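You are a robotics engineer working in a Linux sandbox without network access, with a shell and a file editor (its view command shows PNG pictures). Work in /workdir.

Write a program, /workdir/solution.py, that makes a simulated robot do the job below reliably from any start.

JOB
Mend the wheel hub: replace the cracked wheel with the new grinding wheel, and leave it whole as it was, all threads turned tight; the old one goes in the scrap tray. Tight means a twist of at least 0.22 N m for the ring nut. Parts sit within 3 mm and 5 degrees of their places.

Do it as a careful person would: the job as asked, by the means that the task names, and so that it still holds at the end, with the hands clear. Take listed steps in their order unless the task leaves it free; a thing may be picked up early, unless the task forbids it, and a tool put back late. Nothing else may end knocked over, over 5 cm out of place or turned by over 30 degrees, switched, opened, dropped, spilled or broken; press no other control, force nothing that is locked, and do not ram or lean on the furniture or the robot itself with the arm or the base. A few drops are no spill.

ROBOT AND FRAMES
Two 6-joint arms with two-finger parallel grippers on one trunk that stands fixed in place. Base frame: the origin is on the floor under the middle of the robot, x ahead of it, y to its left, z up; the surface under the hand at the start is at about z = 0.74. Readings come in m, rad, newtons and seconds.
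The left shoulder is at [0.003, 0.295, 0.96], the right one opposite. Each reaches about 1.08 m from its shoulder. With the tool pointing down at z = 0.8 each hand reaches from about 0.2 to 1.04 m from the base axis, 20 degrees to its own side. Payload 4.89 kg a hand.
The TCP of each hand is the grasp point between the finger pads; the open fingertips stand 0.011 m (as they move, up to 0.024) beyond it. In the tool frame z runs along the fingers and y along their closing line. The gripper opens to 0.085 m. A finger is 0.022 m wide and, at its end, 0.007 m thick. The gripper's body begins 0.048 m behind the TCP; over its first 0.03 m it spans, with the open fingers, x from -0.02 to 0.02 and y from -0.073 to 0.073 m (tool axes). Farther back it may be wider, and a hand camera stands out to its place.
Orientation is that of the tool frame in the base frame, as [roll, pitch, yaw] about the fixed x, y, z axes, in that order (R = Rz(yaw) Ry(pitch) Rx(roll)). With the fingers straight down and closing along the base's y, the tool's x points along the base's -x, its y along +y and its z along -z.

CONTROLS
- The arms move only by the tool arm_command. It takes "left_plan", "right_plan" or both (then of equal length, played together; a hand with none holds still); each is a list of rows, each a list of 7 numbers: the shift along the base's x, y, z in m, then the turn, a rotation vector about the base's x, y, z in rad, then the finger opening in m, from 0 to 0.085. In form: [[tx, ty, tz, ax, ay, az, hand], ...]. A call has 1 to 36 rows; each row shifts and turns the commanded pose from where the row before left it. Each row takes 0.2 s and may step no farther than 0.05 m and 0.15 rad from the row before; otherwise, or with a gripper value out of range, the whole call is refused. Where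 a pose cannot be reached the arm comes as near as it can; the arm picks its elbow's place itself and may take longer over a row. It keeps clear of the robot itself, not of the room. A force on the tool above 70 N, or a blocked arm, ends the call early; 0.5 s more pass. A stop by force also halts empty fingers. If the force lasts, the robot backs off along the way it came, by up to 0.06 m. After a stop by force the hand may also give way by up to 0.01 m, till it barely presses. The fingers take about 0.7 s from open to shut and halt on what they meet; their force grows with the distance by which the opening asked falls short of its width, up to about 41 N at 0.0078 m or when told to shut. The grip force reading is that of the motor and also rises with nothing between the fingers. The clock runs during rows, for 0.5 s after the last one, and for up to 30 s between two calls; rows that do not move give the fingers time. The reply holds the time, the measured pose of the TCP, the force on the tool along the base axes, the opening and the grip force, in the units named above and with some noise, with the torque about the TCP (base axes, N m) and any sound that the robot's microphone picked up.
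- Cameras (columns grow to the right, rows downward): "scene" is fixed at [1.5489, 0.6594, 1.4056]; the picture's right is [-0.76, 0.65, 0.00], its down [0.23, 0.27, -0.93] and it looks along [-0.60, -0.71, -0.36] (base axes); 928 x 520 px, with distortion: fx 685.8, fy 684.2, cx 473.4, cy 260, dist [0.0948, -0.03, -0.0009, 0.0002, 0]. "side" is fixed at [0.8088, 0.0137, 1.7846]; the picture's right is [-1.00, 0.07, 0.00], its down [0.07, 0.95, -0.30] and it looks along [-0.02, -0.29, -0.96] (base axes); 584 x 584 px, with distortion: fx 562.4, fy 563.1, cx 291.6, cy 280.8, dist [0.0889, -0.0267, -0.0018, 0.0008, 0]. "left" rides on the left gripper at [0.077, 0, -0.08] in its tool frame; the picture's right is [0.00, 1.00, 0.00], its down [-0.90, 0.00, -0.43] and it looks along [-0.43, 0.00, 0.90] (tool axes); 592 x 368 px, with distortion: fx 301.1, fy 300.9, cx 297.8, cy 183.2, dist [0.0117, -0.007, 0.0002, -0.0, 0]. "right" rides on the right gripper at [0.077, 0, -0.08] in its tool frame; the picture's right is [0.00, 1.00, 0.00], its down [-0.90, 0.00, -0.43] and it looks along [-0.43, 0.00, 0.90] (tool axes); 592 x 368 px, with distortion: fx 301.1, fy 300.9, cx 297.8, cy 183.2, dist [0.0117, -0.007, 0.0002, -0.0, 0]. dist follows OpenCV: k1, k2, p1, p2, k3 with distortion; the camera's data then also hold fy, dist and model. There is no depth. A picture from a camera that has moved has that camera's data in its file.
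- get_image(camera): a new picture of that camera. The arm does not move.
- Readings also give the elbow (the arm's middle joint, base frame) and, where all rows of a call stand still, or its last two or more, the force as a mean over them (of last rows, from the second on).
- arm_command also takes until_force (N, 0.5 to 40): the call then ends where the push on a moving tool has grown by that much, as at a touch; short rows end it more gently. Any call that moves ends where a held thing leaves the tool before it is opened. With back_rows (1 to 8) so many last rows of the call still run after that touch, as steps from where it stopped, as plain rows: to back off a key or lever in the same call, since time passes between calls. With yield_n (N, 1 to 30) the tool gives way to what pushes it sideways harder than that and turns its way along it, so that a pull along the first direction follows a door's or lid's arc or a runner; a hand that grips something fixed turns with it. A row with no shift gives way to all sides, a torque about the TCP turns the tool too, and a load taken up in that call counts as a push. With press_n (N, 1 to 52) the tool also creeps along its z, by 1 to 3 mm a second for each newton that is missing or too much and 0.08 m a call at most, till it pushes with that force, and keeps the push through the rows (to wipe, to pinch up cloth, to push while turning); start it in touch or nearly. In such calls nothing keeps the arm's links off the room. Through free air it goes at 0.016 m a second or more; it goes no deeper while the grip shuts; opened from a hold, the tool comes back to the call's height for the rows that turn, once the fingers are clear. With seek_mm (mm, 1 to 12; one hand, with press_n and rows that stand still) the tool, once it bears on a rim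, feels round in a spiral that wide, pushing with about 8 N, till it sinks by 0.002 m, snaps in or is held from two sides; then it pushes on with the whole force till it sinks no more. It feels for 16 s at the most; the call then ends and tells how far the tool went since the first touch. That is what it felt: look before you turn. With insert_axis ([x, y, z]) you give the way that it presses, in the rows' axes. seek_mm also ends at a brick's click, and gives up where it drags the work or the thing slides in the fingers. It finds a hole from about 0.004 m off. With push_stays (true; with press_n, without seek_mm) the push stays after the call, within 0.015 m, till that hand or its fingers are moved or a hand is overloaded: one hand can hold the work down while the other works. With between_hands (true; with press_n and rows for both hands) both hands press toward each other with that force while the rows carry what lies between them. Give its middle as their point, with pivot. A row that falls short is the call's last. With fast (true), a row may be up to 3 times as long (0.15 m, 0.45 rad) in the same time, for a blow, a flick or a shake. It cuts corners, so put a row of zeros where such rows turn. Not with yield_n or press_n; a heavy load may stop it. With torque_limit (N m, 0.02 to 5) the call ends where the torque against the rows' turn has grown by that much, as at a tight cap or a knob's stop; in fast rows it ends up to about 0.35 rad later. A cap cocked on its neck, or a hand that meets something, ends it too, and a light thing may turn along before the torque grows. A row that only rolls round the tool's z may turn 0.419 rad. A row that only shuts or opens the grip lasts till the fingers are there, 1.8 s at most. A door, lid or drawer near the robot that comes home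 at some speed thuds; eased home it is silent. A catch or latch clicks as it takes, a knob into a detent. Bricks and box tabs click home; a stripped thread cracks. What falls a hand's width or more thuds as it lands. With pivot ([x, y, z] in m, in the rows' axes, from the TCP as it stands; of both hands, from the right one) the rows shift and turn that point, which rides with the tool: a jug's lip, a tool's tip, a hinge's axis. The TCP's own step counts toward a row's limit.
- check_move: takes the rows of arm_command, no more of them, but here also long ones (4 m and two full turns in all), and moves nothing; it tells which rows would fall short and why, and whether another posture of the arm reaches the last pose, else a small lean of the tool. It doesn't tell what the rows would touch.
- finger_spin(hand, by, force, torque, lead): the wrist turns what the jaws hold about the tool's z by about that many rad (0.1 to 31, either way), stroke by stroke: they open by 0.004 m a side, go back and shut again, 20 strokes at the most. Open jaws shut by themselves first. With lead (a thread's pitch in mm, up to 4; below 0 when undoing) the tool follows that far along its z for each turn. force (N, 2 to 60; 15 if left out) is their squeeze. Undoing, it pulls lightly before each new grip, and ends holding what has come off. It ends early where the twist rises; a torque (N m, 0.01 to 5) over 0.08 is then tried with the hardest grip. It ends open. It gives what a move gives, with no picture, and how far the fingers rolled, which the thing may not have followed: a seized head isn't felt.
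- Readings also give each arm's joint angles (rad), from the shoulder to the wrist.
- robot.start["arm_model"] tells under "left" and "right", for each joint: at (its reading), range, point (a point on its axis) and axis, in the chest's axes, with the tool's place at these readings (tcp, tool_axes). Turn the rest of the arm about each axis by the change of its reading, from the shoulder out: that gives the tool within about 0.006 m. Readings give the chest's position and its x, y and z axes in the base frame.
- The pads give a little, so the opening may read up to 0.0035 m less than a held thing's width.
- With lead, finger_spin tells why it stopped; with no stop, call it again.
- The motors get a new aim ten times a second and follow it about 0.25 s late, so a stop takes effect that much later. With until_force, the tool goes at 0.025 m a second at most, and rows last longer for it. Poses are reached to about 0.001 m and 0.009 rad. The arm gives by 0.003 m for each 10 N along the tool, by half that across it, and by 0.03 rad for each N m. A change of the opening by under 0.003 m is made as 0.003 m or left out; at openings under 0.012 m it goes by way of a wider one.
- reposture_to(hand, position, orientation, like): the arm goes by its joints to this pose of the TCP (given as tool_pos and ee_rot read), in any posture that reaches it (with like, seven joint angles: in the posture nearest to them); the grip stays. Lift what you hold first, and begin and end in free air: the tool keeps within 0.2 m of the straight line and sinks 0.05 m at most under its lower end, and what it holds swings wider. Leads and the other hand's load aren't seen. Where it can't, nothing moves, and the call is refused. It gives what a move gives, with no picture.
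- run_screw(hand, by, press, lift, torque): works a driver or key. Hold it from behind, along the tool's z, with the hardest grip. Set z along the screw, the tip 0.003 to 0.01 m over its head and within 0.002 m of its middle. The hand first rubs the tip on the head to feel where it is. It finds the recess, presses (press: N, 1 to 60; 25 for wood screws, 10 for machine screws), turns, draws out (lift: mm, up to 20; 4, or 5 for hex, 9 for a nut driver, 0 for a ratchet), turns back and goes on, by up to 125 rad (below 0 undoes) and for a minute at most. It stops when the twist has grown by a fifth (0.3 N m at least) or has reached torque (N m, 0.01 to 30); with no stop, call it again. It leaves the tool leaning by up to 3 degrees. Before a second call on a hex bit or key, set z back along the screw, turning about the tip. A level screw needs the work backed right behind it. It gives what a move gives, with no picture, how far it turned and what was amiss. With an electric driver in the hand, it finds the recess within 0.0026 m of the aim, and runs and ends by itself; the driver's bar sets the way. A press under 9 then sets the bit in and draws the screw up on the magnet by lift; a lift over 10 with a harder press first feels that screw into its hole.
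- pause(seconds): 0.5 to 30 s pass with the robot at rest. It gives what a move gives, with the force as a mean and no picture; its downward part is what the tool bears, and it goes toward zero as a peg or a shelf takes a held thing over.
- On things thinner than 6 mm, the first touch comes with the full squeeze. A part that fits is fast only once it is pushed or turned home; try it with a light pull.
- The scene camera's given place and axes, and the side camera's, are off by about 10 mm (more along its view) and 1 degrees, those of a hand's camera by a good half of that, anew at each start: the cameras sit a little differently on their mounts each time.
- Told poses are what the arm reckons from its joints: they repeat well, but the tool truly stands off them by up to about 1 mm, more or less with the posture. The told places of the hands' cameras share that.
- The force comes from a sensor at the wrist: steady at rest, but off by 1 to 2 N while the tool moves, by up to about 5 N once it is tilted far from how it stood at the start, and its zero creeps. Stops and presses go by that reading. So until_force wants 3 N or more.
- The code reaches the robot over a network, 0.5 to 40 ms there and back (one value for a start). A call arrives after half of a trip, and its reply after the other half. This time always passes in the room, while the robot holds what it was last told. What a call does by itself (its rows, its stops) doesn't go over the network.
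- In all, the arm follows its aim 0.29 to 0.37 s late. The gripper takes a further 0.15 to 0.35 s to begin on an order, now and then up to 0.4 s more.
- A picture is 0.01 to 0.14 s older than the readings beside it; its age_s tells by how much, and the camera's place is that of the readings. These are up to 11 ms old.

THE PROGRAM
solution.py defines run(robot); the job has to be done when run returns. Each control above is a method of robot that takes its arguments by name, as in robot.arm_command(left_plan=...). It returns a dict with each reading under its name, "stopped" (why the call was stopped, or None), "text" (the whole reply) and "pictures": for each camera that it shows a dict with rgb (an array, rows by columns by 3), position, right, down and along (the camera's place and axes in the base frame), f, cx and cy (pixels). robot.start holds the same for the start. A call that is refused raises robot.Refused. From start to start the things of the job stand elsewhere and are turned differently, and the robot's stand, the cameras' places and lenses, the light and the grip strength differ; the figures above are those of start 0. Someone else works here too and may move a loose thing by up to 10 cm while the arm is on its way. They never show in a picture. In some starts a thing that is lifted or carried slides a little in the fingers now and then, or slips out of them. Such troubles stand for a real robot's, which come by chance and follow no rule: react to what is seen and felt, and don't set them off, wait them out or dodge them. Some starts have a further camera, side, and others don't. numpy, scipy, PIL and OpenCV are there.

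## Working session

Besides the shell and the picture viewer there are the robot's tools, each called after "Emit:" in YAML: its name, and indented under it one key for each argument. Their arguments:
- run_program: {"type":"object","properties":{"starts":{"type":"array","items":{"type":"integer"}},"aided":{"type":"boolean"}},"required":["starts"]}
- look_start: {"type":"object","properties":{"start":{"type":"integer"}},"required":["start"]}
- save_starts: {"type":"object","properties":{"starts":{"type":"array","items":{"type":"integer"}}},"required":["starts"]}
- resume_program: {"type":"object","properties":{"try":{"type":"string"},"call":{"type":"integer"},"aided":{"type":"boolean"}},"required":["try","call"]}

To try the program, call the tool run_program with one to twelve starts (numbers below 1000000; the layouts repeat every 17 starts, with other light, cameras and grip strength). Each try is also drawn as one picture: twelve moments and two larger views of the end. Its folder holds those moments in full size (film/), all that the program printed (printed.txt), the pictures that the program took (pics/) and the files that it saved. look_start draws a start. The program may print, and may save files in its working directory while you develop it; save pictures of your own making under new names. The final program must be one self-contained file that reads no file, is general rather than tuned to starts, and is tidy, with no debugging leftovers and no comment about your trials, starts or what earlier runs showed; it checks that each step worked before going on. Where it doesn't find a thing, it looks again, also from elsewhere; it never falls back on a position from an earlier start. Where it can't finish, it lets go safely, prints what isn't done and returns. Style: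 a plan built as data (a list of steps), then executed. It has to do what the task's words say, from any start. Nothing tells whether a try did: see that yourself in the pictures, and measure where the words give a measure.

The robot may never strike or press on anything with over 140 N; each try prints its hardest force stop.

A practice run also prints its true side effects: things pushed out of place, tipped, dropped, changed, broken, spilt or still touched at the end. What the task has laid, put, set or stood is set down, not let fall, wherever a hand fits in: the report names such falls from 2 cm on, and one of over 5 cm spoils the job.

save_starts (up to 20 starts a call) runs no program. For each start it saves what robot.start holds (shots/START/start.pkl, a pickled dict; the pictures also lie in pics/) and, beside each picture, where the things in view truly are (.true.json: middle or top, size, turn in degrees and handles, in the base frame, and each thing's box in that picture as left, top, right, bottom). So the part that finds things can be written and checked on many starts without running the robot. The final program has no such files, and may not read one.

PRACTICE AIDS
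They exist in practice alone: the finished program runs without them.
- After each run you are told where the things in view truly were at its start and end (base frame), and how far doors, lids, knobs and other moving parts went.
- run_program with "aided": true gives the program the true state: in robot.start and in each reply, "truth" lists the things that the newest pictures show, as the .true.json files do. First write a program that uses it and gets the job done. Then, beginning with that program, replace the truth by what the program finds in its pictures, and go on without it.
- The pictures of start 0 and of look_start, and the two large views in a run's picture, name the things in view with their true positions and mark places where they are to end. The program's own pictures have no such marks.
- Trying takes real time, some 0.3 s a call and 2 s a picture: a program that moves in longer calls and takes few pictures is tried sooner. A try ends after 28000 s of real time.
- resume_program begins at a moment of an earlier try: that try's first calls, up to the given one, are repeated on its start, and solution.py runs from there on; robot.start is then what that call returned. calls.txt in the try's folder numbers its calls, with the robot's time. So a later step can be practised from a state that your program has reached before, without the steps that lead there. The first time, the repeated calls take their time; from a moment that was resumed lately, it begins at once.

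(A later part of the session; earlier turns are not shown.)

```bash
cd /workdir && cat src/b_vis.py src/c_arm.py
```

```text
# ---------------------------------------------------------------- seeing

def camera_axes(picture):
    axes = np.array([picture[key] for key in ("right", "down", "along")], float)
    return Rotation.from_matrix(axes).as_matrix()


class View:
    """A picture with its camera.

    mount is the shift and turn of a hand camera from its told pose; fingers are convex bodies,
    given by their corners, that stand in the picture.
    """

    def __init__(self, picture, mount=np.zeros(6), fingers=()):
        self.told, self.told_axes = np.array(picture["position"], float), camera_axes(picture)
        self.focus = np.array([picture["f"], picture.get("fy", picture["f"])], float)
        self.centre = np.array([picture["cx"], picture["cy"]], float)
        self.dist = np.array(picture.get("dist", np.zeros(5)), float)
        self.remount(mount)
        self.soft = cv2.GaussianBlur(np.asarray(picture["rgb"], np.float32)[..., :3], (0, 0), .9)
        self.size = np.array(self.soft.shape[1::-1])
        self.colours = self._colours(self.soft)
        self.tone = np.log(self.soft + .4 * np.median(self.soft) + 5)
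        self.dx = cv2.Sobel(self.tone, cv2.CV_32F, 1, 0, scale=1 / 8)
        self.dy = cv2.Sobel(self.tone, cv2.CV_32F, 0, 1, scale=1 / 8)
        self.grain = float(np.median(np.linalg.norm(self.dx, axis=2))) + .002
        clear = np.ones(self.size[::-1], np.uint8)
        for corners in fingers:
            cv2.fillConvexPoly(clear, cv2.convexHull(self.project(corners).astype(np.int32)), 0)
        self.clear = cv2.erode(clear, np.ones((5, 5), np.uint8), borderValue=0).astype(bool)

    def remount(self, mount):
        self.place = self.told + self.told_axes.T @ mount[:3]
        self.axes = turn(mount[3:]) @ self.told_axes

    @staticmethod
    def _colours(soft):
        logs = np.log(soft + 6)
        warm, cool = logs[..., 0] - logs[..., 1], logs[..., 2] - logs[..., 1]
        greyish = (abs(warm) < .4) & (abs(cool) < .5)
        if greyish.any():
            warm, cool = warm - np.median(warm[greyish]), cool - np.median(cool[greyish])
        bright = soft.max(axis=2)
        plain = (abs(warm) < .25) & (abs(cool) < .3)
        return {"red": (warm > .55) & (warm > -1.3 * cool),
                "gold": (cool < -.45) & (warm > .05) & (warm < -cool),
                "blue": cool - warm > .35,
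                "plain": plain,
                "dark": (bright < .85 * np.median(bright)) & (abs(warm) < .4) & (abs(cool) < .4)}

    def project(self, points):
        local = (points - self.place) @ self.axes.T
        flat = local[..., :2] / np.maximum(local[..., 2:], 1e-3)
        flat = np.clip(flat, -4, 4)
        x, y = flat[..., 0], flat[..., 1]
        k1, k2, p1, p2, k3 = self.dist
        r2 = np.minimum(x * x + y * y, 2.0)
        gain = 1 + r2 * (k1 + r2 * (k2 + r2 * k3))
        bent = np.stack([x * gain + 2 * p1 * x * y + p2 * (r2 + 2 * x * x),
                         y * gain + 2 * p2 * x * y + p1 * (r2 + 2 * y * y)], -1)
        return np.where(local[..., 2:] > .01, bent * self.focus + self.centre, -1e3)

    def index(self, pixels):
        whole = np.clip(np.rint(pixels).astype(int), 0, self.size - 1)
        return whole[..., 1], whole[..., 0]

    def slope(self, pixels, normals):
        """How sharply the colour changes at these pixels along these directions."""
        where = [pixels[..., 1], pixels[..., 0]]
        total = 0
        for channel in range(3):
            dx, dy = (map_coordinates(d[..., channel], where, order=1, mode="nearest")
                      for d in (self.dx, self.dy))
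            total = total + (dx * normals[..., 0] + dy * normals[..., 1]) ** 2
        return np.sqrt(total)


def circles(rims, count):
    """Points round these (radius, height) circles, and the way that each circle runs there."""
    angles = np.arange(count) * 2 * np.pi / count
    ring = np.c_[np.cos(angles), np.sin(angles), np.zeros(count)]
    points = np.concatenate([radius * ring + height * UP for radius, height in rims])
    return points, np.tile(np.cross(UP, ring), (len(rims), 1))


def unhidden(shape, points, eye):
    """Which points of a shape its own solids leave in sight; eye is counted from its foot."""
    ray = eye[..., None, :] - points
    rise = np.maximum(ray[..., 2], 1e-4)
    nearest = -(points[:, :2] * ray[..., :2]).sum(-1) / ((ray[..., :2] ** 2).sum(-1) + 1e-12)
    seen = np.ones(ray.shape[:-1], bool)
    for radius, bottom, top in shape.solids:
        enter = np.maximum(bottom - points[:, 2], 0) / rise
        leave = np.maximum((top - points[:, 2]) / rise, enter)
        least, first, last = (np.linalg.norm(points[:, :2] + far[..., None] * ray[..., :2], axis=-1)
                              for far in (np.clip(nearest, enter, leave), enter, leave))
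        seen &= ((top <= points[:, 2] + .0015) | (least > radius - .0002)
                 | (np.maximum(first, last) < shape.bore + .0002))
    return seen


def outline(view, shape, feet, count, lean=np.eye(3)):
    """The rims of a shape standing at feet: points, pixels, edge normals and which show."""
    points, runs = circles(shape.rims, count)
    world = feet[..., None, :] + points @ lean.T
    pixels = view.project(world)
    along = view.project(world + 1e-4 * runs @ lean.T) - pixels
    normals = along[..., ::-1] * [1, -1] / (np.linalg.norm(along, axis=-1, keepdims=True) + 1e-9)
    shown = unhidden(shape, points, (view.place - feet) @ lean) & view.clear[view.index(pixels)]
    return points, pixels, normals, shown


def colour_match(view, shape, feet):
    """0 to 1: how well the picture has the shape's colours if it stands at feet."""
    match = np.ones(len(feet))
    for colour, radius, height, share in shape.patches:
        live = np.flatnonzero(match > .3)
        points, _ = circles([(radius, height)], 16)
        where = view.index(view.project(feet[live, None] + points))
        shown = view.clear[where]
        hits = (view.colours[colour][where] & shown).sum(1) / np.maximum(shown.sum(1), 10)
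        match[live] *= np.minimum(hits / share, 1)
    return match


def edge_match(view, shape, feet):
    """0 to 1: how well the picture has the shape's edges if it stands at feet."""
    _, pixels, normals, shown = outline(view, shape, feet, 32)
    where = view.index(pixels)
    dx, dy = view.dx[where], view.dy[where]
    nx, ny = normals[..., :1], normals[..., 1:]
    across = np.linalg.norm(dx * nx + dy * ny, axis=-1)
    along = np.linalg.norm(dy * nx - dx * ny, axis=-1)
    strength = np.maximum(across - along, 0)
    strength = strength / (strength + 2.5 * view.grain)
    return (strength * shown).sum(1) / np.maximum(shown.sum(1), .4 * shown.shape[1])


def grid(middle, reach, step):
    ticks = np.arange(-reach, reach + step / 2, step)
    x, y = np.meshgrid(ticks, ticks)
    return np.asarray(middle) + np.c_[x.ravel(), y.ravel(), np.zeros(x.size)]


def search(view, shape, middle, reach, most=4):
    """The best places, as (score, foot), for a shape at the height of middle and around it."""
    step = max(.002, reach / 150)
    feet = grid(middle, reach, step)
    colour = colour_match(view, shape, feet)
    feet, colour = feet[colour > .5], colour[colour > .5]
    if not len(feet):
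        return []
    scores = colour * np.concatenate([edge_match(view, shape, feet[i:i + 2000])
                                      for i in range(0, len(feet), 2000)])
    found = []
    while len(found) < most and scores.max() > 0:
        near = grid(feet[scores.argmax()], step, step / 3)
        fine = colour_match(view, shape, near) * edge_match(view, shape, near)
        found.append((float(fine.max()), near[fine.argmax()]))
        scores[np.linalg.norm(feet - found[-1][1], axis=1) < .02] = 0
    return sorted(found, key=lambda item: -item[0])


def trace(view, shape, foot, lean, reach):
    """The picture's edges within reach pixels of the rims: points, edges, normals, share found."""
    points, pixels, normals, shown = outline(view, shape, foot, 72, lean)
    points, pixels, normals = points[shown], pixels[shown], normals[shown]
    shifts = np.arange(-reach - .5, reach + .6, .5)
    slope = view.slope(pixels[:, None] + shifts[:, None] * normals[:, None], normals[:, None])
    before, here, after = slope[:, :-2], slope[:, 1:-1], slope[:, 2:]
    peaks = here * ((here >= before) & (here > after) & (here > 2.5 * view.grain))
    best = (peaks * np.exp(-.5 * (shifts[1:-1] / reach) ** 2)).argmax(1)
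    rows = np.arange(len(best))
    found = peaks[rows, best] > 0
    wide = view.slope(pixels[:, None] + (shifts[1 + best, None] + [-1, 0, 1])[..., None]
                      * normals[:, None], normals[:, None])
    bend = np.minimum(wide[:, 0] - 2 * wide[:, 1] + wide[:, 2], -1e-9)
    shift = shifts[1 + best] + np.clip((wide[:, 0] - wide[:, 2]) / (2 * bend), -.5, .5)
    edges = pixels + shift[:, None] * normals
    share = (found & (abs(shift) < 1.5)).sum() / max(len(found), .3 * len(shown))
    return points[found], edges[found], normals[found], share


def fit(views, shape, foot, free, lean=0.0, mount=None, reaches=(5, 3, 2, 2)):
    """Lay a shape's rims on the edges of the views.

    free: how far the foot may be off in x, y and z; lean: how far the shape may lean.  With a
    mount, the hand camera's mount is fitted too.  Gives foot, lean, mount and the share of the
    rims that met an edge.
    """
    start = np.r_[foot, 0, 0, np.zeros(6)]
    spread = np.r_[free, lean, lean, np.array([.005] * 3 + [.01] * 3) * (mount is not None)]
    loose = spread > 0
    state = np.r_[foot, 0, 0, np.zeros(6) if mount is None else mount]

    def unpack(values):
        state[loose] = start[loose] + values * spread[loose]
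        if mount is not None:
            for view in views:
                view.remount(state[5:])
        return state[:3], turn([state[3], state[4], 0])

    def misses(values):
        place, tilt = unpack(values)
        errors = np.concatenate([((view.project(place + points @ tilt.T) - edges) * normals).sum(1)
                                 for view, (points, edges, normals, _) in zip(views, traces)])
        return np.r_[np.sign(errors) * np.sqrt(np.log1p((errors / .7) ** 2)), values]

    values = (state - start)[loose] / spread[loose]
    for reach in reaches:
        traces = [trace(view, shape, *unpack(values), reach) for view in views]
        values = least_squares(misses, values, max_nfev=15).x
    place, tilt = unpack(values)
    share = np.mean([trace(view, shape, place, tilt, 2)[3] for view in views])
    return place.copy(), state[3:5].copy(), state[5:].copy(), float(share)


def from_above(view, image, middle, reach, step):
    """An image of the view laid out on the level plane through middle, and where it is known."""
    points = grid(middle, reach, step)
    side = int(round(np.sqrt(len(points))))
    where = view.index(view.project(points).reshape(side, side, 2))
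    return image[where], view.clear[where], points.reshape(side, side, 3)


def find_tray(view, middle, reach):
    """The square that best covers the red of the view: share of it seen red, middle, heading."""
    step = max(.002, reach / 120)
    reach += 1.5 * TRAY_HALF
    high, known, points = from_above(view, view.colours["red"], at(middle, TRAY_RIM), reach, step)
    low, known_low, _ = from_above(view, view.colours["red"], at(middle, BENCH), reach, step)
    votes = np.where(high & low, 1, -.4).astype(np.float32) * (known & known_low)
    side = int(round(TRAY_HALF / step)) * 2 + 1
    centre = ((len(votes) - 1) / 2,) * 2
    best = (0.0, at(middle, TRAY_FLOOR), 0.0)
    for degrees in np.arange(0, 90, 1.5):
        warp = cv2.getRotationMatrix2D(centre, degrees, 1)
        cover = cv2.boxFilter(cv2.warpAffine(votes, warp, votes.shape), -1, (side, side),
                              borderType=cv2.BORDER_CONSTANT)
        if cover.max() > best[0]:
            rows, columns = np.nonzero(cover > cover.max() - .002)
            pixel = cv2.invertAffineTransform(warp) @ [columns.mean(), rows.mean(), 1]
            best = (float(cover.max()), at(points[0, 0, :2] + pixel * step, TRAY_FLOOR),
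                    np.radians(degrees))
    return best


def bare_bench(view, seed, room):
    """Points with that much bare bench round them, on the stretch of bench nearest to seed."""
    step = .004
    smooth = cv2.GaussianBlur(view.tone, (0, 0), 1.2)
    slope = np.sqrt((cv2.Sobel(smooth, cv2.CV_32F, 1, 0, scale=1 / 8) ** 2
                     + cv2.Sobel(smooth, cv2.CV_32F, 0, 1, scale=1 / 8) ** 2).sum(2))
    marked = (slope > max(.016, 4 * np.median(slope))) | ~view.colours["plain"]
    marked = cv2.dilate(marked.astype(np.uint8), np.ones((3, 3), np.uint8)).astype(bool)
    marked, known, points = from_above(view, marked, at(seed, BENCH), .36, step)
    free = np.pad(known & ~marked, 1).astype(np.uint8)
    roomy = cv2.distanceTransform(free, cv2.DIST_L2, 5)[1:-1, 1:-1] * step > room
    if not roomy.any():
        return np.zeros((0, 3))
    _, labels = cv2.connectedComponents(roomy.astype(np.uint8))
    nearest = np.linalg.norm(points[roomy] - at(seed, BENCH), axis=1).argmin()
    return points[labels == labels[roomy][nearest]]


# ---------------------------------------------------------------- reaching

def downward(yaw):
    """Fingers straight down, with the hand camera looking toward yaw."""
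    return turn(yaw * UP) @ np.diag([-1.0, 1.0, -1.0])


def sideways(yaw, pitch, front):
    """Fingers toward yaw, pitched down, one over the other, with the camera to the front."""
    z = heading(yaw) * np.cos(pitch) - UP * np.sin(pitch)
    x = front * heading(yaw + np.pi / 2)
    return np.c_[x, np.cross(z, x), z]


def line_of_balls(a, b, radius, count):
    return np.c_[np.linspace(a, b, count), np.full(count, radius)]


class Arm:
    """The kinematics of one arm."""

    def __init__(self, start, side):
        model, chest = start["arm_model"][side], np.array(start["chest position"])
        self.range = np.array(model["range"])
        self.points, self.axes = np.array(model["point"]) + chest, np.array(model["axis"], float)
        self.tcp, self.tool = np.array(model["tcp"]) + chest, np.array(model["tool_axes"]).T
        self.points, self.axes, self.tcp, self.tool = self.forward(-np.array(model["at"]))
        self.base = self.points[0]
        self.sense = np.sign(self.axes[0, 2])
        self.upper = self.points[3, 2] - self.base[2]
        self.lower = self.points[4, 2] - self.points[3, 2]
        self.aside = self.points[5, 1] - self.base[1]
        self.link = self.points[6, 0] - self.points[5, 0]
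        self.hand = abs(self.tcp[1] - self.points[5, 1])

    def forward(self, joints):
        """The joints' points and axes, the TCP and the tool's axes."""
        spin, shift, points, axes = np.eye(3), np.zeros(3), [], []
        for point, axis, angle in zip(self.points, self.axes, joints):
            points.append(spin @ point + shift)
            axes.append(spin @ axis)
            step = turn(axis * angle)
            shift, spin = spin @ (point - step @ point) + shift, spin @ step
        return np.array(points), np.array(axes), spin @ self.tcp + shift, spin @ self.tool

    def joints(self, place, tool):
        """Joint angles for a pose, or None.  The forearm ends above or behind the wrist."""
        z = tool[:, 2]
        wrist = place - self.hand * z - self.base
        if np.hypot(*wrist[:2]) < abs(self.aside) + .02:
            return None
        swing = np.arctan2(wrist[1], wrist[0]) - np.arcsin(self.aside / np.hypot(*wrist[:2]))
        ahead = heading(swing)
        link = np.cross(z, np.cross(UP, ahead))
        link /= np.linalg.norm(link) + 1e-9
        link *= np.sign(link @ ahead if z[2] < -.97 else -link[2])
        out, up = (wrist - self.link * link) @ ahead, (wrist - self.link * link)[2]
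        fold = (out ** 2 + up ** 2 - self.upper ** 2 - self.lower ** 2) / (2 * self.upper * self.lower)
        if abs(fold) > 1:
            return None
        elbow = np.arccos(fold)
        lift = np.arctan2(out, up) - np.arctan2(self.lower * np.sin(elbow),
                                                self.upper + self.lower * fold)
        bend = lift + elbow - np.arctan2(-link[2], link @ ahead)
        bend = (bend - self.range[4, 0]) % (2 * np.pi) + self.range[4, 0]
        joints = np.array([self.sense * swing, lift, 0, elbow, bend, 0, 0])
        for joint, column in ((5, 2), (6, 0)):
            _, axes, _, now = self.forward(joints)
            joints[joint] = np.arctan2(np.cross(now[:, column], tool[:, column]) @ axes[joint],
                                       now[:, column] @ tool[:, column])
        within = np.all(joints >= self.range[:, 0]) and np.all(joints <= self.range[:, 1])
        return joints if within and elbow > .19 and .3 < abs(joints[5]) < 2.72 else None

    def balls(self, joints, opening):
        """Forearm, wrist, camera and knuckles as balls: rows of x, y, z, radius."""
        points, _, tcp, tool = self.forward(joints)
        z = tool[:, 2]
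        wrist = tcp - self.hand * z
        balls = [line_of_balls(points[3], points[4], .042, 14),
                 line_of_balls(points[4] + .16 * (points[4] - points[5]), points[5], .042, 6),
                 line_of_balls(points[5], wrist + .1 * (wrist - points[5]), .042, 5),
                 line_of_balls(wrist - .02 * z, tcp - .10 * z, .041, 9),
                 [np.r_[tcp + tool @ [.077, 0, -.085], .028]],
                 [np.r_[tcp + tool @ [-.045, 0, -.095], .025]]]
        wide = opening / .085
        knuckle = np.array([.013, .057 + .006 * wide, -.064 - .022 * wide])
        joint = np.array([.013, .026 + opening / 2, fingertip(opening) - .051])
        for mirror in ([1, 1, 1], [-1, 1, 1], [1, -1, 1], [-1, -1, 1]):
            balls.append(line_of_balls(tcp + tool @ (knuckle * mirror),
                                       tcp + tool @ (joint * mirror), .007, 4))
        return np.concatenate(balls)


def gap_to(beyond):
    """Distance to a solid, from how far each point lies beyond each of its faces."""
    return np.linalg.norm(np.maximum(beyond, 0), axis=1) + np.minimum(beyond.max(1), 0)


def gap_to_box(points, middle, yaw, half, top):
    local = (points - middle) @ turn(yaw * UP)
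    return gap_to(np.c_[abs(local[:, :2]) - half, points[:, 2] - top])


def gap_to_post(points, middle, radius, top):
    return gap_to(np.c_[np.linalg.norm((points - middle)[:, :2], axis=1) - radius,
                        points[:, 2] - top])
```

```bash
cd /workdir && cat src/d_hand.py
```

```text
# ---------------------------------------------------------------- moving

class Hand:
    """One hand: its readings, its moves and its camera."""

    def __init__(self, robot, side):
        self.robot, self.side, self.reply = robot, side, robot.start
        self.arm = Arm(robot.start, side)
        self.opening = min(self.width, .085)
        self.load = 0.0      # width of what it carries
        self.mount = np.zeros(6)
        picture = robot.start["pictures"][side]
        self.camera_place = self.tool.T @ (np.array(picture["position"]) - self.place)
        self.camera_axes = camera_axes(picture) @ self.tool

    def reading(self, name):
        return np.array(self.reply[f"{self.side}_{name}"], float)

    @property
    def place(self):
        return self.reading("tool_pos")

    @property
    def tool(self):
        return Rotation.from_euler("xyz", self.reading("ee_rot")).as_matrix()

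    @property
    def width(self):
        return float(self.reading("width"))

    @property
    def wrist(self):
        """The wrist's roll about the tool's z."""
        return self.reading("joint angles")[6] * np.sign(self.arm.axes[6] @ self.arm.tool[:, 2])

    def rows(self, shift=(0, 0, 0), spin=(0, 0, 0), count=1):
        return [[float(x) / count for x in (*shift, *spin)] + [float(self.opening)]] * count

    def play(self, rows, **options):
        """Run rows; tells whether they were stopped."""
        for first in range(0, len(rows), 36):
            self.reply = self.robot.arm_command(**{f"{self.side}_plan": rows[first:first + 36]},
                                                **options)
            stopped = bool(self.reply["stopped"])
            if stopped and self.load and not options:
                self.reply = self.robot.pause(seconds=.8)
            self.check_load()
            if stopped:
                return True
        return False

    def check_load(self):
        if self.width < .65 * self.load:
            self.load = 0.0
            raise Slipped("it slipped out of the fingers")

    def way(self, poses, step, swing):
        place, tool, rows = self.place, self.tool, []
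        for next_place, next_tool in poses:
            next_tool = tool if next_tool is None else next_tool
            shift, spin = next_place - place, Rotation.from_matrix(next_tool @ tool.T).as_rotvec()
            count = max(1, np.linalg.norm(shift) / step, np.linalg.norm(spin) / swing)
            rows += self.rows(shift, spin, int(np.ceil(count)))
            place, tool = next_place, next_tool
        return rows

    def travel(self, *poses):
        """Go through these (place, tool) poses in free air."""
        step, swing = (.025, .07) if self.load else (.04, .13)
        for _ in range(2):
            if self.play(self.way(poses, step, swing) + self.rows()):
                raise Trouble("the hand was stopped on its way: " + self.reply["text"][:200])
            if np.linalg.norm(self.place - poses[-1][0]) < .006:
                return
            poses = poses[-1:]
        raise Trouble("a pose is out of reach")

    def go(self, place, tool=None):
        self.travel((place, tool))

    def settle(self, place, tool):
        """Go to a pose and take up the play of the joints."""
        for _ in range(3):
            off = Rotation.from_matrix(tool @ self.tool.T).magnitude()
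            if np.linalg.norm(place - self.place) < .0004 and off < .005:
                return
            self.go(place, tool)

    def feel(self, place, tool=None, force=4, step=.003):
        """Go slowly toward a pose; tells whether the hand met something."""
        return self.play(self.way([(place, tool)], step, .03), until_force=force)

    def feel_to(self, z, force=4, step=.003):
        return self.feel(at(self.place, z), None, force, step)

    def press(self, force, **options):
        self.play(self.rows(count=3), press_n=force, insert_axis=[0, 0, -1], **options)

    def roll_rows(self, angle, rise=0.0):
        """Rows that roll the downward hand till its wrist stands at angle."""
        by = angle - self.wrist
        return self.rows(rise * UP, -by * UP, int(abs(by) / .39) + 1)

    def open(self, opening):
        self.opening, self.load = opening, 0.0
        self.play(self.rows())

    def grasp(self, width):
        """Shut the fingers; tells whether they hold something of that width."""
        self.open(0.0)
        self.load = width if abs(self.width - width) < .004 else 0.0
        return bool(self.load)

    def reposture(self, choices):
        """Change the arm's posture, to the first of these poses that it can go to."""
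        for place, tool in choices:
            joints = self.arm.joints(place, tool)
            if joints is None:
                continue
            try:
                self.reply = self.robot.reposture_to(
                    hand=self.side, position=place.tolist(), like=joints.tolist(),
                    orientation=Rotation.from_matrix(tool).as_euler("xyz").tolist())
            except self.robot.Refused:
                continue
            if abs(self.reading("joint angles") - joints).max() < .3:
                return True
        return False

    def view(self, picture):
        """A picture of this hand's camera, placed by the hand's own readings."""
        tool = camera_axes(picture).T @ self.camera_axes
        half, tip = self.width / 2, fingertip(self.width)
        pad = [(x, y, z) for x in (-.013, .013) for y, z in (
            (half - .001, tip), (half + .010, tip), (half - .001, tip - .04), (half + .018, tip - .04))]
        link = [(x, y, z) for x in (-.02, .02) for y, z in (
            (half, tip - .038), (half + .032, tip - .042), (.01, -.055), (.075, -.06))]
        fingers = [self.place + np.array(corners) * [1, side, 1] @ tool.T
                   for corners in (pad, link) for side in (-1, 1)]
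        return View({**picture, "position": self.place + tool @ self.camera_place},
                    self.mount, fingers)

    def look(self):
        return self.view(self.robot.get_image(camera=self.side)["pictures"][self.side])
```

```bash
cd /workdir && cat src/e_job.py src/f_run.py
```

```text
# ---------------------------------------------------------------- the job

OVER_SPINDLE = SPINDLE_TOP + .018    # underside of a part that passes over the spindle
OVER_TRAY = TRAY_RIM + .024          # and of one that passes over the tray
STROKE = 2.8                         # rad that the wrist rolls to either side
PINCH = .046                         # from the fingertips to the middle of a pinched wheel


def between(start, end):
    """Poses along the straight way from one pose to another."""
    spin = Rotation.from_matrix(end[1] @ start[1].T).as_rotvec()
    return [(start[0] + share * (end[0] - start[0]), turn(share * spin) @ start[1])
            for share in np.linspace(0, 1, 8)]


def grip_height(part):
    """From a part's underside up to the TCP that holds it."""
    return part.tips + fingertip(part.width)


class Job:
    def __init__(self, robot):
        self.robot = robot
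        self.hands = [Hand(robot, side) for side in ("left", "right")]
        self.hand = self.hands[0]
        self.hub = self.spare = self.tray = None    # feet of both wheels, middle of the tray
        self.tray_yaw = self.row = 0.0
        self.front = 1       # +1 where the robot stands to the left of the row of things
        self.spots = []      # free places on the bench
        self.lying = {}      # where each loose part was last
        self.views = []
        self.level = False   # whether the arm is in its posture for level fingers

    @property
    def down(self):
        return downward(self.row)

    def on_row(self, origin, along, across, z):
        return at(origin + along * heading(self.row)
                  + across * self.front * heading(self.row + np.pi / 2), z)

    # ------------------------------------------------------------ finding

    def find_hub(self):
        pictures = self.robot.start["pictures"]
        self.views = [View(picture) for name, picture in pictures.items()
                      if name not in ("left", "right")]
        self.views += [hand.view(pictures[hand.side]) for hand in self.hands]
        for hand in self.hands:
            hand.open(.085)
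        if self.try_hubs(self.views):
            return
        for swing in (0, .7, -.7):
            for hand in self.hands:
                self.clear_for(hand)
                hand.go(at([.5, .5 * hand.arm.base[1]], 1.25), downward(swing))
                self.views.append(hand.look())
                if self.try_hubs(self.views[-1:]):
                    return
        raise Trouble("the hub is nowhere to be seen")

    def clear_for(self, hand):
        """Work with this hand, the other one waiting before its own shoulder."""
        self.hand = hand
        for other in self.hands:
            rest = at(other.arm.base + [.29, 0, 0], 1.25)
            if other is not hand and np.linalg.norm(other.place - rest) > .02:
                other.travel((at(other.place, max(other.place[2], 1.15)), None), (rest, downward(0)))

    def try_hubs(self, views):
        """Look closely at each likely place in these views."""
        likely = sorted((hit for view in views for hit in search(view, HUB, [.7, 0, WHEEL_SEAT], .6, 2)),
                        key=lambda hit: -hit[0])
        for score, foot in likely[:3]:
            hand = min(self.hands, key=lambda hand: apart(hand.arm.base, foot))
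            over = at(foot - [.05, 0, 0], 1.06)
            if score < .5 or hand.arm.joints(over, downward(0)) is None:
                continue
            self.clear_for(hand)
            hand.go(over, downward(0))
            view = hand.look()
            hits = search(view, HUB, foot, .08, 1)
            if hits and hits[0][0] > .5:
                self.hub = hits[0][1]
                self.views.append(view)
                return True
        return False

    def calibrate(self):
        """Fit the hub's axis and the camera's mount to pictures from all round the hub."""
        hand, views = self.hand, self.views[-1:]
        for z, wrist in ((.98, -2.1), (.92, 0), (.98, 2.1)):
            hand.go(at(self.hub, z))
            hand.play(hand.roll_rows(wrist) + hand.rows())
            views.append(hand.look())
        hand.play(hand.roll_rows(0))
        self.hub, _, hand.mount, share = fit(views, HUB, self.hub, (.02, .02, 0), mount=hand.mount,
                                             reaches=(16, 12, 8, 5, 3, 2))
        if share < .6:
            raise Trouble("the pictures of the hub don't agree")
        self.views = self.views[:-1] + views

    def sight(self, finder):
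        """The best (score, ...) that finder gets from the pictures so far, or else from new ones."""
        best = max((finder(view) for view in self.views), key=lambda hit: hit[0])
        for wrist in (0, 1.4, 2.8, -1.4, -2.8, 0):
            if best[0] > .55 and abs(self.hand.wrist) < 1.5:
                return best
            self.hand.go(at(self.hub - [.1, 0, 0], 1.15))
            self.hand.play(self.hand.roll_rows(wrist) + self.hand.rows())
            best = max(best, finder(self.hand.look()), key=lambda hit: hit[0])
        if best[0] > .55:
            return best
        raise Trouble("the new wheel or the tray is nowhere to be seen")

    def survey(self):
        """Find the new wheel, the tray and room for the small parts."""
        hand = self.hand
        self.spare = self.sight(lambda view: (search(view, WHEEL, at(self.hub, STAND_TOP), .45, 1)
                                              or [(0, None)])[0])[1]
        _, self.tray, self.tray_yaw = self.sight(lambda view: find_tray(view, self.hub, .45))
        self.row = np.arctan2(*(self.spare - self.tray)[1::-1])
        self.front = -np.sign(self.hub @ heading(self.row + np.pi / 2))
        across = downward(self.row - self.front * np.pi / 2)
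        hand.go(self.on_row(self.hub, 0, .06, 1.02), across)
        views = self.views[-4:] + [hand.look()]
        self.hub, _, hand.mount, _ = fit(views, HUB, self.hub, (.02, .02, 0), mount=hand.mount)
        self.spare = self.spot_wheel(views[-1], self.spare, .13, STAND_TOP, self.spare)
        for back, z in ((.17, 1.04), (.10, 1.12)):
            hand.go(self.on_row(self.tray, -back, .10, z), across)
            view = hand.look()
            self.update_tray(view, .5)
            if self.choose_spots(view):
                return
        raise Trouble("there is no room on the bench for the parts")

    def spot_wheel(self, view, near, reach, z, otherwise=None):
        for score, foot in search(view, WHEEL, at(near, z), reach, 1):
            if score > .55:
                return fit([view], WHEEL, foot, (.005, .005, 0))[0]
        return otherwise

    def update_tray(self, view, least):
        share, middle, yaw = find_tray(view, self.tray, .12)
        if share > least:
            self.tray, self.tray_yaw = middle, yaw
        return share > least

    def gap_to_tray(self, points):
        return gap_to_box(points, self.tray, self.tray_yaw, TRAY_HALF, TRAY_RIM)

    def choose_spots(self, view):
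        """Four places on the bare bench, on the tray's far side from the hub."""
        points = bare_bench(view, self.on_row(self.tray, -.17, 0, BENCH), .048)
        offsets = (points - self.hub) @ turn(self.row * UP) * [1, self.front, 1]
        keep = (self.gap_to_tray(points) > .06) & (offsets[:, 1] > -.10) & (offsets[:, 0] < -.2)
        points, offsets = points[keep], offsets[keep]
        points = points[np.argsort(-offsets[:, 0] - .25 * np.minimum(offsets[:, 1], .05))]
        self.spots = []
        for point in points:
            if all(apart(point, spot) > .088 for spot in self.spots) and len(self.spots) < 4:
                if self.hand.arm.joints(at(point, .9), self.down) is not None:
                    self.spots.append(point)
        return len(self.spots) == 4

    def locate(self, part):
        """Where a loose part lies now; the hand ends above it."""
        hand, near = self.hand, self.lying[part]
        hand.open(.085)
        looks = [(near, .12, .02, 0), (near, .26, .2, 0), (near, .26, .2, 1.57), (near, .26, .2, -1.57),
                 (self.tray, .35, .35, 0), (self.tray, .35, .35, 1.57), (self.tray, .35, .35, -1.57)]
        for middle, height, reach, swing in looks:
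            pose = at(middle, max(middle[2] + height, self.safe_height(middle))), downward(self.row + swing)
            if hand.arm.joints(*pose) is None:
                continue
            self.hop(*pose)
            view = hand.look()
            levels = {round(z, 3) for z in (near[2], BENCH, TRAY_FLOOR + WHEEL.height, FLANGE.seat)}
            hits = [hit for z in (levels if reach > .1 else [near[2]])
                    for hit in search(view, part.shape, at(middle, z), reach, 2)]
            for score, foot in sorted(hits, key=lambda hit: -hit[0])[:2]:
                if score < .5:
                    break
                if reach < .1:
                    foot, _, _, share = fit([view], part.shape, foot, (.005, .005, 0))
                    if share > .65 and apart(foot, near) < .004:
                        return foot
                foot = self.confirm(part, foot)
                if foot is not None:
                    return foot
        raise Trouble(f"the {part.name} is nowhere to be seen")

    def confirm(self, part, foot):
        """A part's foot from two close pictures, or None if it isn't there."""
        hand, views = self.hand, []
        for swing in (1.3, 0):
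            pose = at(foot, max(foot[2] + .12, self.safe_height(foot))), downward(self.row + swing)
            if hand.arm.joints(*pose) is None:
                return None
            self.hop(*pose)
            views.append(hand.look())
            hits = search(views[-1], part.shape, foot, .03, 1)
            if not hits or hits[0][0] < .45:
                return None
            foot = hits[0][1]
        columns = [at(foot + (views[1].place - foot) * (z - foot[2]) / (views[1].place - foot)[2], z)
                   for z in np.arange(BENCH, SPINDLE_TOP, .002)]
        columns = np.array(columns)
        foot = columns[sum(edge_match(view, part.shape, columns) for view in views).argmax()]
        foot, _, _, share = fit(views, part.shape, foot, (.005, .005, .005))
        return at(foot, max(foot[2], BENCH)) if share > .6 else None

    # ------------------------------------------------------------ small parts

    def safe_height(self, place):
        """The lowest that the empty hand may hover there."""
        return SPINDLE_TOP + .04 if apart(place, self.hub) < .16 else BENCH + .09

    def hop(self, place, tool):
        """Take the empty hand up, over and down to a pose."""
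        hand = self.hand
        if apart(place, hand.place) < .01:
            return hand.go(place, tool)
        z = max(self.safe_height(place), self.safe_height(hand.place))
        hand.travel((at(hand.place, max(z, hand.place[2])), None), (at(place, max(z, place[2])), tool),
                    (place, tool))

    def take_from_hub(self, part, pull):
        hand = self.hand
        hand.open(part.width + .018)
        self.reach_down(self.hub, part.seat + grip_height(part))
        if not hand.grasp(part.width):
            raise Trouble(f"the {part.name} isn't between the fingers")
        self.lift_off(part, pull)

    def reach_down(self, place, z, tool=None):
        """Bring the open hand down round a part."""
        hand, tool = self.hand, self.down if tool is None else tool
        self.hop(at(place, max(z + .03, self.safe_height(place) - .03)), tool)
        hand.settle(at(place, hand.place[2]), tool)
        if hand.feel(at(place, z), tool, 8, .005):
            raise Trouble("the fingers met something on their way down")
        hand.settle(at(place, z), tool)

    def lift_off(self, part, pull):
        hand, z = self.hand, OVER_SPINDLE + grip_height(part)
        for _ in range(3):
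            if not hand.feel_to(z, pull, .005):
                return
            hand.play(hand.rows(count=2), yield_n=2)
        raise Trouble(f"the {part.name} doesn't come off")

    def carry(self, part, place, z):
        """Carry a part, low over the bench, till its underside is at z over place."""
        hand, lift = self.hand, grip_height(part)
        start, stops = hand.place, []
        for end, other in ((start, place), (place, start)):
            toward = at(other - end, 0) / max(apart(end, other), 1e-6)
            if apart(end, self.hub) < .17:
                reach = min(.13, apart(end, other) / 2)
                stops.append([at(end, OVER_SPINDLE), at(end + reach * toward, OVER_SPINDLE)])
                if apart(end, other) > .3:
                    stops[-1].append(at(end + .18 * toward, OVER_TRAY))
            else:
                stops.append([at(end, OVER_TRAY)])
        way = stops[0] + stops[1][::-1] + [at(place, z)]
        hand.travel((way[0] + lift * UP, None), *[(point + lift * UP, self.down) for point in way[1:]])

    def with_part(self, part, take, deliver):
        """Take a part and deliver it; if it slips out on the way, pick it up again."""
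        for _ in range(4):
            try:
                take()
                return deliver()
            except Slipped:
                print(f"The {part.name} slipped out of the fingers; looking for it.")
                self.lying[part] = at(self.hand.place, BENCH)
                take = lambda: self.pick_up(part)
        raise Trouble(f"the {part.name} keeps slipping out")

    def set_aside(self, part):
        hand = self.hand
        while self.spots:
            spot = self.spots[0]
            self.carry(part, spot, BENCH + .02)
            touched = hand.feel_to(BENCH - .006 + grip_height(part), 3, .002)
            self.spots.pop(0)
            if touched:
                self.lying[part] = at(hand.place, BENCH)
                return hand.open(part.width + .018)
        raise Trouble(f"there is no place to set the {part.name} down")

    def remove(self, part, pull=10):
        self.with_part(part, lambda: self.take_from_hub(part, pull), lambda: self.set_aside(part))

    def pick_up(self, part):
        hand = self.hand
        for _ in range(4):
            foot = self.lying[part] = self.locate(part)
            hand.open(part.width + .018)
            try:
                self.reach_down(foot, foot[2] + grip_height(part), self.roomiest(part, foot))
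            except Trouble:
                continue
            if hand.grasp(part.width):
                del self.lying[part]
                if apart(foot, self.hub) < .03:
                    self.lift_off(part, 30)
                return
        raise Trouble(f"the {part.name} can't be picked up")

    def roomiest(self, part, foot):
        """The turn of the hand that keeps its fingers clear of what lies round a part."""
        def room(swing):
            tool = downward(self.row + swing)
            tips = np.array([at(foot, BENCH) + tool @ [x, y * (part.width / 2 + .014), 0]
                             for x in (-.011, .011) for y in (-1, 1)])
< truncated lines 318-378 >
...   raise Trouble(f"the {part.name} doesn't sit at its height")

    def refit_cap(self):
        self.with_part(CAP, lambda: self.pick_up(CAP), lambda: self.bring_to_spindle(CAP, CAP.seat + .003))
        self.hand.press(24)
        self.hand.open(CAP.width + .018)
        if not self.push_home(CAP.seat + CAP.shape.height, .012, 28):
            raise Trouble("the cap doesn't go home")

    # ------------------------------------------------------------ the nut

    def regrip_nut(self, z, wrist, opening=0.0):
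        """Let the nut go, roll the wrist and take the nut again, its underside being at z."""
        hand = self.hand
        hand.opening, hand.load = NUT.width + .015, 0.0
        hand.play(hand.rows() + hand.roll_rows(wrist))
        y = hand.tool[:, 1]
        hand.settle(at(self.hub, z + grip_height(NUT)), downward(np.arctan2(-y[0], y[1])))
        hand.open(opening)
        if abs(hand.width - NUT.width) > .004:
            raise Trouble("the nut isn't between the fingers")

    def nut_is_caught(self):
        return self.hand.feel_to(self.hand.place[2] + .006, 6, .002)

    def unscrew(self):
        hand, z = self.hand, NUT.seat
        hand.open(NUT.width + .015)
        self.reach_down(self.hub, z + grip_height(NUT))
        for _ in range(12):
            self.regrip_nut(z, STROKE)
            rise = PITCH * STROKE / np.pi
            hand.play(hand.roll_rows(-STROKE, rise))
            z += rise
            if not self.nut_is_caught():
                hand.load, self.thread_top = NUT.width, z
                self.lift_off(NUT, 8)
                hand.play(hand.roll_rows(0))
                return
        raise Trouble("the nut doesn't come off")

    def remove_nut(self):
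        self.with_part(NUT, self.unscrew, lambda: self.set_aside(NUT))

    def start_nut(self):
        """Set the nut on the thread and turn it till it has caught."""
        hand = self.hand
        self.with_part(NUT, lambda: self.pick_up(NUT),
                       lambda: self.bring_to_spindle(NUT, self.thread_top))
        hand.play(hand.roll_rows(STROKE), press_n=4, torque_limit=.3)
        z = self.thread_top - PITCH / 2
        for _ in range(4):
            self.regrip_nut(z, -STROKE)
            hand.play(hand.roll_rows(STROKE), press_n=4, torque_limit=.3)
            if self.nut_is_caught():
                self.nut_height = z - PITCH * STROKE / np.pi
                return
            hand.feel_to(z - .004 + grip_height(NUT), 3, .002)
        raise Trouble("the nut doesn't catch on the thread")

    def tighten_nut(self):
        hand, z = self.hand, self.nut_height
        for _ in range(12):
            self.regrip_nut(z, -STROKE, NUT.width - .004)
            sink = PITCH * STROKE / np.pi
            stopped = hand.play(hand.roll_rows(STROKE, -sink), torque_limit=.2)
            z = max(z - sink, NUT.seat)
            if stopped and self.snug(z):
                hand.opening = NUT.width + .015
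                hand.play(hand.rows() + hand.roll_rows(0))
                if self.push_home(NUT.seat + NUT.shape.height, .031, 4):
                    return
                raise Trouble("the nut is tight above its seat")
        raise Trouble("the nut doesn't get tight")

    def snug(self, z):
        """Turn the nut in small steps, reading the twist; tells whether it got tight."""
        hand = self.hand
        self.regrip_nut(z, -1)
        for _ in range(25):
            hand.play(hand.rows(spin=-.04 * UP, count=2) + hand.rows(count=2))
            twist = hand.reading("torque")[2]
            if twist > TWIST:
                print(f"The nut holds a twist of {twist:.2f} N m.")
                return True
        return False

    # ------------------------------------------------------------ the wheels

    def pinch_pose(self, foot, yaw, pitch, tips, rise=0.0):
        """The hand with its fingertips that far from the middle of a wheel."""
        tool = sideways(yaw, np.radians(pitch), self.front)
        middle = foot + UP * (WHEEL.height / 2 + rise)
        return middle - tips * heading(yaw) - fingertip(WHEEL.height) * tool[:, 2], tool

    def clearance(self, poses, opening):
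        """The least gap between the arm and the things on the bench over these poses."""
        least = .013
        for place, tool in poses:
            joints = self.hand.arm.joints(place, tool)
            if joints is None:
                return -1.0
            balls = self.hand.arm.balls(joints, opening)
            points, over = balls[:, :3], balls[:, 2] - BENCH
            before = (points - self.hub) @ heading(self.row + np.pi / 2) * self.front
            gaps = np.min([2 * over - balls[:, 3], self.gap_to_tray(points),
                           gap_to_post(points, self.hub, .012, SPINDLE_TOP),
                           gap_to_post(points, self.hub, FLANGE.shape.radius, WHEEL_SEAT),
                           gap_to_box(points, self.hub, self.row, .06, BENCH + .012),
                           gap_to_post(points, self.spare, STAND_RADIUS, STAND_TOP),
                           .82 * (before + .11) + .57 * over], axis=0)
            least = min(least, (gaps - balls[:, 3]).min(), (joints[3] - .17) * .15,
                        (2.76 - abs(joints[5])) * .15)
        return least

    def best_way(self, choices, poses_of, what):
        """The first choice that keeps the arm clear of things and of its limits, else the best."""
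        gap, choice = max(((self.clearance(*poses_of(*choice)), choice) for choice in choices),
                          key=lambda rated: rated[0])
        if gap < -.008:
            raise Trouble(f"there is no way for the hand to {what}")
        return choice

    def yaws(self, step):
        """Headings from the robot's side of the row, those nearest to a slant first."""
        slants = sorted(np.arange(-10, 80, step), key=lambda slant: abs(slant - 35))
        return [self.row - self.front * np.radians(slant) for slant in slants]

    def hub_way(self, yaw):
        return [self.pinch_pose(self.hub, yaw, *stage) for stage in (
            (15, .087, .12), (15, .087, .02), (15, .087), (8, .067), (0, PINCH), (0, PINCH, .11))]

    def spare_way(self, yaw, pitch):
        slope = np.radians(pitch)
        rise = .0175 / np.cos(slope) - (WHEEL.radius - PINCH) * np.tan(slope) - .0105
        return [self.pinch_pose(self.spare, yaw, pitch, *stage) for stage in (
            (.16, .15), (.088, .09), (.088, rise + .005), (.067, rise + .002), (PINCH, rise),
            (PINCH, .03), (.11, .11))]

    def tray_way(self, yaw):
        """Poses and openings that set the wheel's far edge down and let its near edge follow."""
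        way = []
        for pitch, opening, edge, back in ((24, .014, .16, 0), (24, .014, .061, 0), (24, .032, .061, 0),
                                           (36, .05, .051, 0), (48, .066, .042, 0), (60, .07, .033, 0),
                                           (60, .07, .033, .02), (60, .07, .12, .02)):
            tool = sideways(yaw, np.radians(pitch), self.front)
            span = np.sqrt((2 * WHEEL.radius) ** 2 - min(edge, .061) ** 2)
            rim = self.tray + (WHEEL.radius + .001 - span - back) * heading(yaw) + edge * UP
            way.append((rim + (WHEEL.radius - PINCH - fingertip(opening)) * tool[:, 2]
                        + opening / 2 * tool[:, 1] * np.sign(tool[2, 1]), tool, opening))
        return way

    def change_posture(self, level):
        """Go from the posture for fingers down to that for level fingers, or back."""
        hand = self.hand
        downs = [(self.on_row(self.hub, -back, 0, 1.05), self.down) for back in (.3, .2, .38)]
        levels = [(self.on_row(self.hub, -.1, 0, 1.05), sideways(self.row - self.front * slant, .2, self.front))
                  for slant in (0, .2, .4, .6, .8, 1.0)]
        levels = [pose for pose in levels
                  if self.clearance(between(pose, self.hub_way(self.hub_yaw)[0]), .03) > 0]
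        starts, ends = (downs, levels) if level else (levels, downs)
        for start in starts:
            if hand.arm.joints(*start) is not None:
                hand.travel((at(hand.place, max(hand.place[2], .95)), None), start)
                if hand.reposture(ends):
                    self.level = level
                    return
        raise Trouble("the arm can't change its posture")

    def check_tray(self):
        self.hop(self.on_row(self.tray, -.05, 0, 1.05), self.down)
        if not self.update_tray(self.hand.look(), .4):
            _, self.tray, self.tray_yaw = self.sight(lambda view: find_tray(view, self.hub, .45))

    def scrap_old_wheel(self):
        hand = self.hand
        self.check_tray()
        yaw, = self.best_way([(yaw,) for yaw in self.yaws(1.5)],
                             lambda yaw: (self.hub_way(yaw), .03), "reach the hub's wheel")
        self.hub_yaw = yaw
        way = self.hub_way(yaw)
        hand.open(.03)
        self.change_posture(True)
        hand.travel(*way[:2])
        hand.settle(*way[1])
        if any(hand.feel(*pose, 8, .005) for pose in way[2:5]):
            raise Trouble("the fingers don't get round the old wheel")
        hand.settle(*way[4])
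        if not hand.grasp(WHEEL.height):
            raise Trouble("the old wheel isn't between the fingers")
        self.lift_wheel(WHEEL_SEAT, OVER_SPINDLE)
        hand.go(*way[5])
        for _ in range(3):
            yaw, = self.best_way([(yaw,) for yaw in self.yaws(5)], lambda yaw: (
                [pose[:2] for pose in self.tray_way(yaw)], .014), "reach the tray")
            hand.go(*self.tray_way(yaw)[0][:2])
            before = self.tray
            self.update_tray(hand.look(), .25)
            if apart(before, self.tray) < .008:
                break
        way = self.tray_way(yaw)
        hand.go(way[1][0] + .018 * UP, way[1][1])
        hand.feel_to(way[1][0][2] - .008, 3, .002)
        hand.load = 0.0
        for place, tool, hand.opening in way[2:]:
            hand.play(hand.way([(place, tool)], .008, .05) + hand.rows())
        hand.go(hand.place + .06 * UP)
        self.scrap = self.spot_wheel(hand.look(), self.tray, .06, TRAY_FLOOR)
        if self.scrap is None:
            print("The old wheel can't be made out in the tray from here.")

    def lift_wheel(self, start, end):
        hand = self.hand
        z = hand.place[2] + end - start
        for _ in range(3):
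            if not hand.feel_to(z, 15, .005):
                return
            hand.play(hand.rows(count=2), yield_n=2)
        raise Trouble("the wheel is stuck")

    def fetch_new_wheel(self):
        hand = self.hand
        hand.open(.035)
        for _ in range(3):
            yaw, pitch = self.best_way([(yaw, pitch) for pitch in (8, 10, 12) for yaw in self.yaws(2)],
                                       lambda *choice: (self.spare_way(*choice), .035),
                                       "reach the new wheel")
            before, views = self.spare, []
            for stage in (0, 1):
                hand.go(*self.spare_way(yaw, pitch)[stage])
                views.append(hand.look())
                self.spare = self.spot_wheel(views[-1], self.spare, .13, STAND_TOP, self.spare)
                if apart(before, self.spare) > .008:
                    break
            else:
                self.spare, _, _, share = fit(views, WHEEL, self.spare, (.005, .005, 0))
                if share > .55:
                    break
        else:
            raise Trouble("the new wheel can't be made out")
        way = self.spare_way(yaw, pitch)
        hand.settle(*way[1])
        if any(hand.feel(*pose, 8, .005) for pose in way[2:5]):
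            raise Trouble("the fingers don't get round the new wheel")
        hand.open(.022)
        hand.opening = 0.0
        hand.play(hand.rows(.007 * UP, count=4) + hand.rows(count=3))
        if not hand.grasp(WHEEL.height):
            raise Trouble("the new wheel isn't between the fingers")
        self.lift_wheel(0, .022)
        hand.go(*way[6])

    def mount_new_wheel(self):
        hand, way = self.hand, self.hub_way(self.hub_yaw)
        place, tool = way[4]
        hand.go(*way[5])
        for _ in range(3):
            hand.settle(at(place, place[2] + OVER_SPINDLE - WHEEL_SEAT), tool)
            if self.lower_onto_spindle(place[2], .006):
                break
            self.lift_wheel(hand.place[2] - place[2], OVER_SPINDLE - WHEEL_SEAT)
        else:
            raise Trouble("the new wheel doesn't go onto the spindle")
        hand.open(.03)
        for pose in way[3], way[2]:
            hand.feel(*pose, 8, .005)
        hand.go(*way[0])
        self.change_posture(False)
        if not self.push_home(FLANGE.seat, .05, 12):
            raise Trouble("the new wheel doesn't sit at its height")

    # ------------------------------------------------------------ the end

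    def inspect(self):
        hand = self.hand
        hand.go(hand.place + .04 * UP)
        hand.open(.085)
        hand.go(self.on_row(self.hub, -.1, .06, 1.05), downward(self.row - self.front * np.pi / 2))
        view = hand.look()
        if fit([view], HUB, self.hub, (.002, .002, 0))[3] < .5:
            raise Trouble("the hub doesn't look whole")
        if self.spot_wheel(view, self.tray, .06, TRAY_FLOOR) is None:
            raise Trouble("the old wheel isn't seen in the tray")

    def let_go(self):
        """Set down whatever is held, where it is, and lift the hand clear."""
        hand = self.hand
        try:
            if hand.load:
                hand.feel_to(BENCH, 4, .005)
        except Slipped:
            pass
        hand.open(min(hand.width + .018, .085))
        if self.level:
            hand.feel(hand.place - .04 * hand.tool[:, 2], None, 10, .005)
        hand.feel_to(max(hand.place[2], 1.0), 15, .01)


PLAN = [
    ("find the hub", Job.find_hub),
    ("measure the hub", Job.calibrate),
    ("find the new wheel, the tray and room on the bench", Job.survey),
    ("take the cap off", Job.remove, CAP, 35),
    ("unscrew the nut", Job.remove_nut),
    ("take the washer off", Job.remove, WASHER),
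    ("take the flange off", Job.remove, FLANGE),
    ("lay the cracked wheel in the scrap tray", Job.scrap_old_wheel),
    ("fetch the new wheel", Job.fetch_new_wheel),
    ("put the new wheel on", Job.mount_new_wheel),
    ("put the flange on", Job.refit, FLANGE),
    ("put the washer on", Job.refit, WASHER),
    ("start the nut", Job.start_nut),
    ("tighten the nut", Job.tighten_nut),
    ("push the cap on", Job.refit_cap),
    ("check the hub and the tray", Job.inspect),
]


def run(robot):
    job = Job(robot)
    for number, (name, step, *arguments) in enumerate(PLAN):
        try:
            step(job, *arguments)
        except (Trouble, robot.Refused) as trouble:
            print(f"Couldn't {name}: {trouble}.")
            print("Not done: " + "; ".join(later[0] for later in PLAN[number:]) + ".")
            job.let_go()
            return
        print(f"Done: {name}.")
```

```bash
cd /workdir && sed -n 310,385p src/e_job.py
```

```text
        raise Trouble(f"the {part.name} can't be picked up")

    def roomiest(self, part, foot):
        """The turn of the hand that keeps its fingers clear of what lies round a part."""
        def room(swing):
            tool = downward(self.row + swing)
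            tips = np.array([at(foot, BENCH) + tool @ [x, y * (part.width / 2 + .014), 0]
                             for x in (-.011, .011) for y in (-1, 1)])
            gaps = [abs(gap_to_box(tips, self.tray, self.tray_yaw, TRAY_HALF, 1))]
            gaps += [gap_to_post(tips, place, other.shape.radius, 1)
                     for other, place in self.lying.items() if other is not part]
            return min(np.min(gaps), .012) - .001 * abs(swing)
        return downward(self.row + max(np.linspace(-1.5, 1.5, 13), key=room))

    def lower_onto_spindle(self, z, slack):
        """Lower what the hand holds till the TCP is at z, feeling for the spindle where it stops."""
        hand = self.hand
        for spiral in (4, 6, 9, 12):
            hand.feel_to(z - .006)
            if hand.place[2] < z + slack:
                return True
            hand.press(8, seek_mm=spiral)
            if hand.place[2] < z + slack:
                return True
        return False

    def in_hand(self, part):
        """How far a part has slid in the fingers, as the hand camera sees it."""
        hand = self.hand
        view, held = hand.look(), hand.place - grip_height(part) * UP
        feet = np.array([held + x * hand.tool[:, 0] - z * UP
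                         for x in np.arange(-.008, .0081, .0005) for z in np.arange(-.002, .014, .0005)])
        scores = edge_match(view, part.shape, feet) - 5 * np.linalg.norm((feet - held)[:, :2], axis=1)
        foot, _, _, share = fit([view], part.shape, feet[scores.argmax()], (.002, .002, .002),
                                reaches=(3, 2))
        slide = (foot - held) * (share > .5)
        return at(slide * (apart(foot, held) > .002), min(slide[2], 0))

    def bring_to_spindle(self, part, z):
        """Carry a part over the spindle and lower it till its underside is at z."""
        hand, lift = self.hand, grip_height(part)
        self.carry(part, self.hub, OVER_SPINDLE)
        for _ in range(3):
            slide = self.in_hand(part)
            hand.settle(at(self.hub - slide, OVER_SPINDLE + lift), self.down)
            if self.lower_onto_spindle(z + lift - slide[2], .008):
                return
            self.lift_off(part, 15)
        raise Trouble(f"the {part.name} doesn't go onto the spindle")

    def push_home(self, top, opening, force):
        """Feel a part's top with the fingertips and push it down if it stands proud."""
        hand, z = self.hand, top + fingertip(opening)
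        for swing in (0, 1.57, -.8):
            self.hop(at(self.hub, SPINDLE_TOP + .035), downward(self.row + swing))
            hand.open(opening)
            if not hand.feel_to(z - .004, 4, .004):
                return False
            if hand.place[2] > z + .0015:
                hand.press(force)
            if hand.place[2] < z + .002:
                return True
        return False

    def refit(self, part):
        self.with_part(part, lambda: self.pick_up(part), lambda: self.bring_to_spindle(part, part.seat))
        self.hand.open(part.width + .018)
        if not self.push_home(part.seat + part.shape.height, .031, 12):
            raise Trouble(f"the {part.name} doesn't sit at its height")

    def refit_cap(self):
        self.with_part(CAP, lambda: self.pick_up(CAP), lambda: self.bring_to_spindle(CAP, CAP.seat + .003))
        self.hand.press(24)
        self.hand.open(CAP.width + .018)
        if not self.push_home(CAP.seat + CAP.shape.height, .012, 28):
            raise Trouble("the cap doesn't go home")
```

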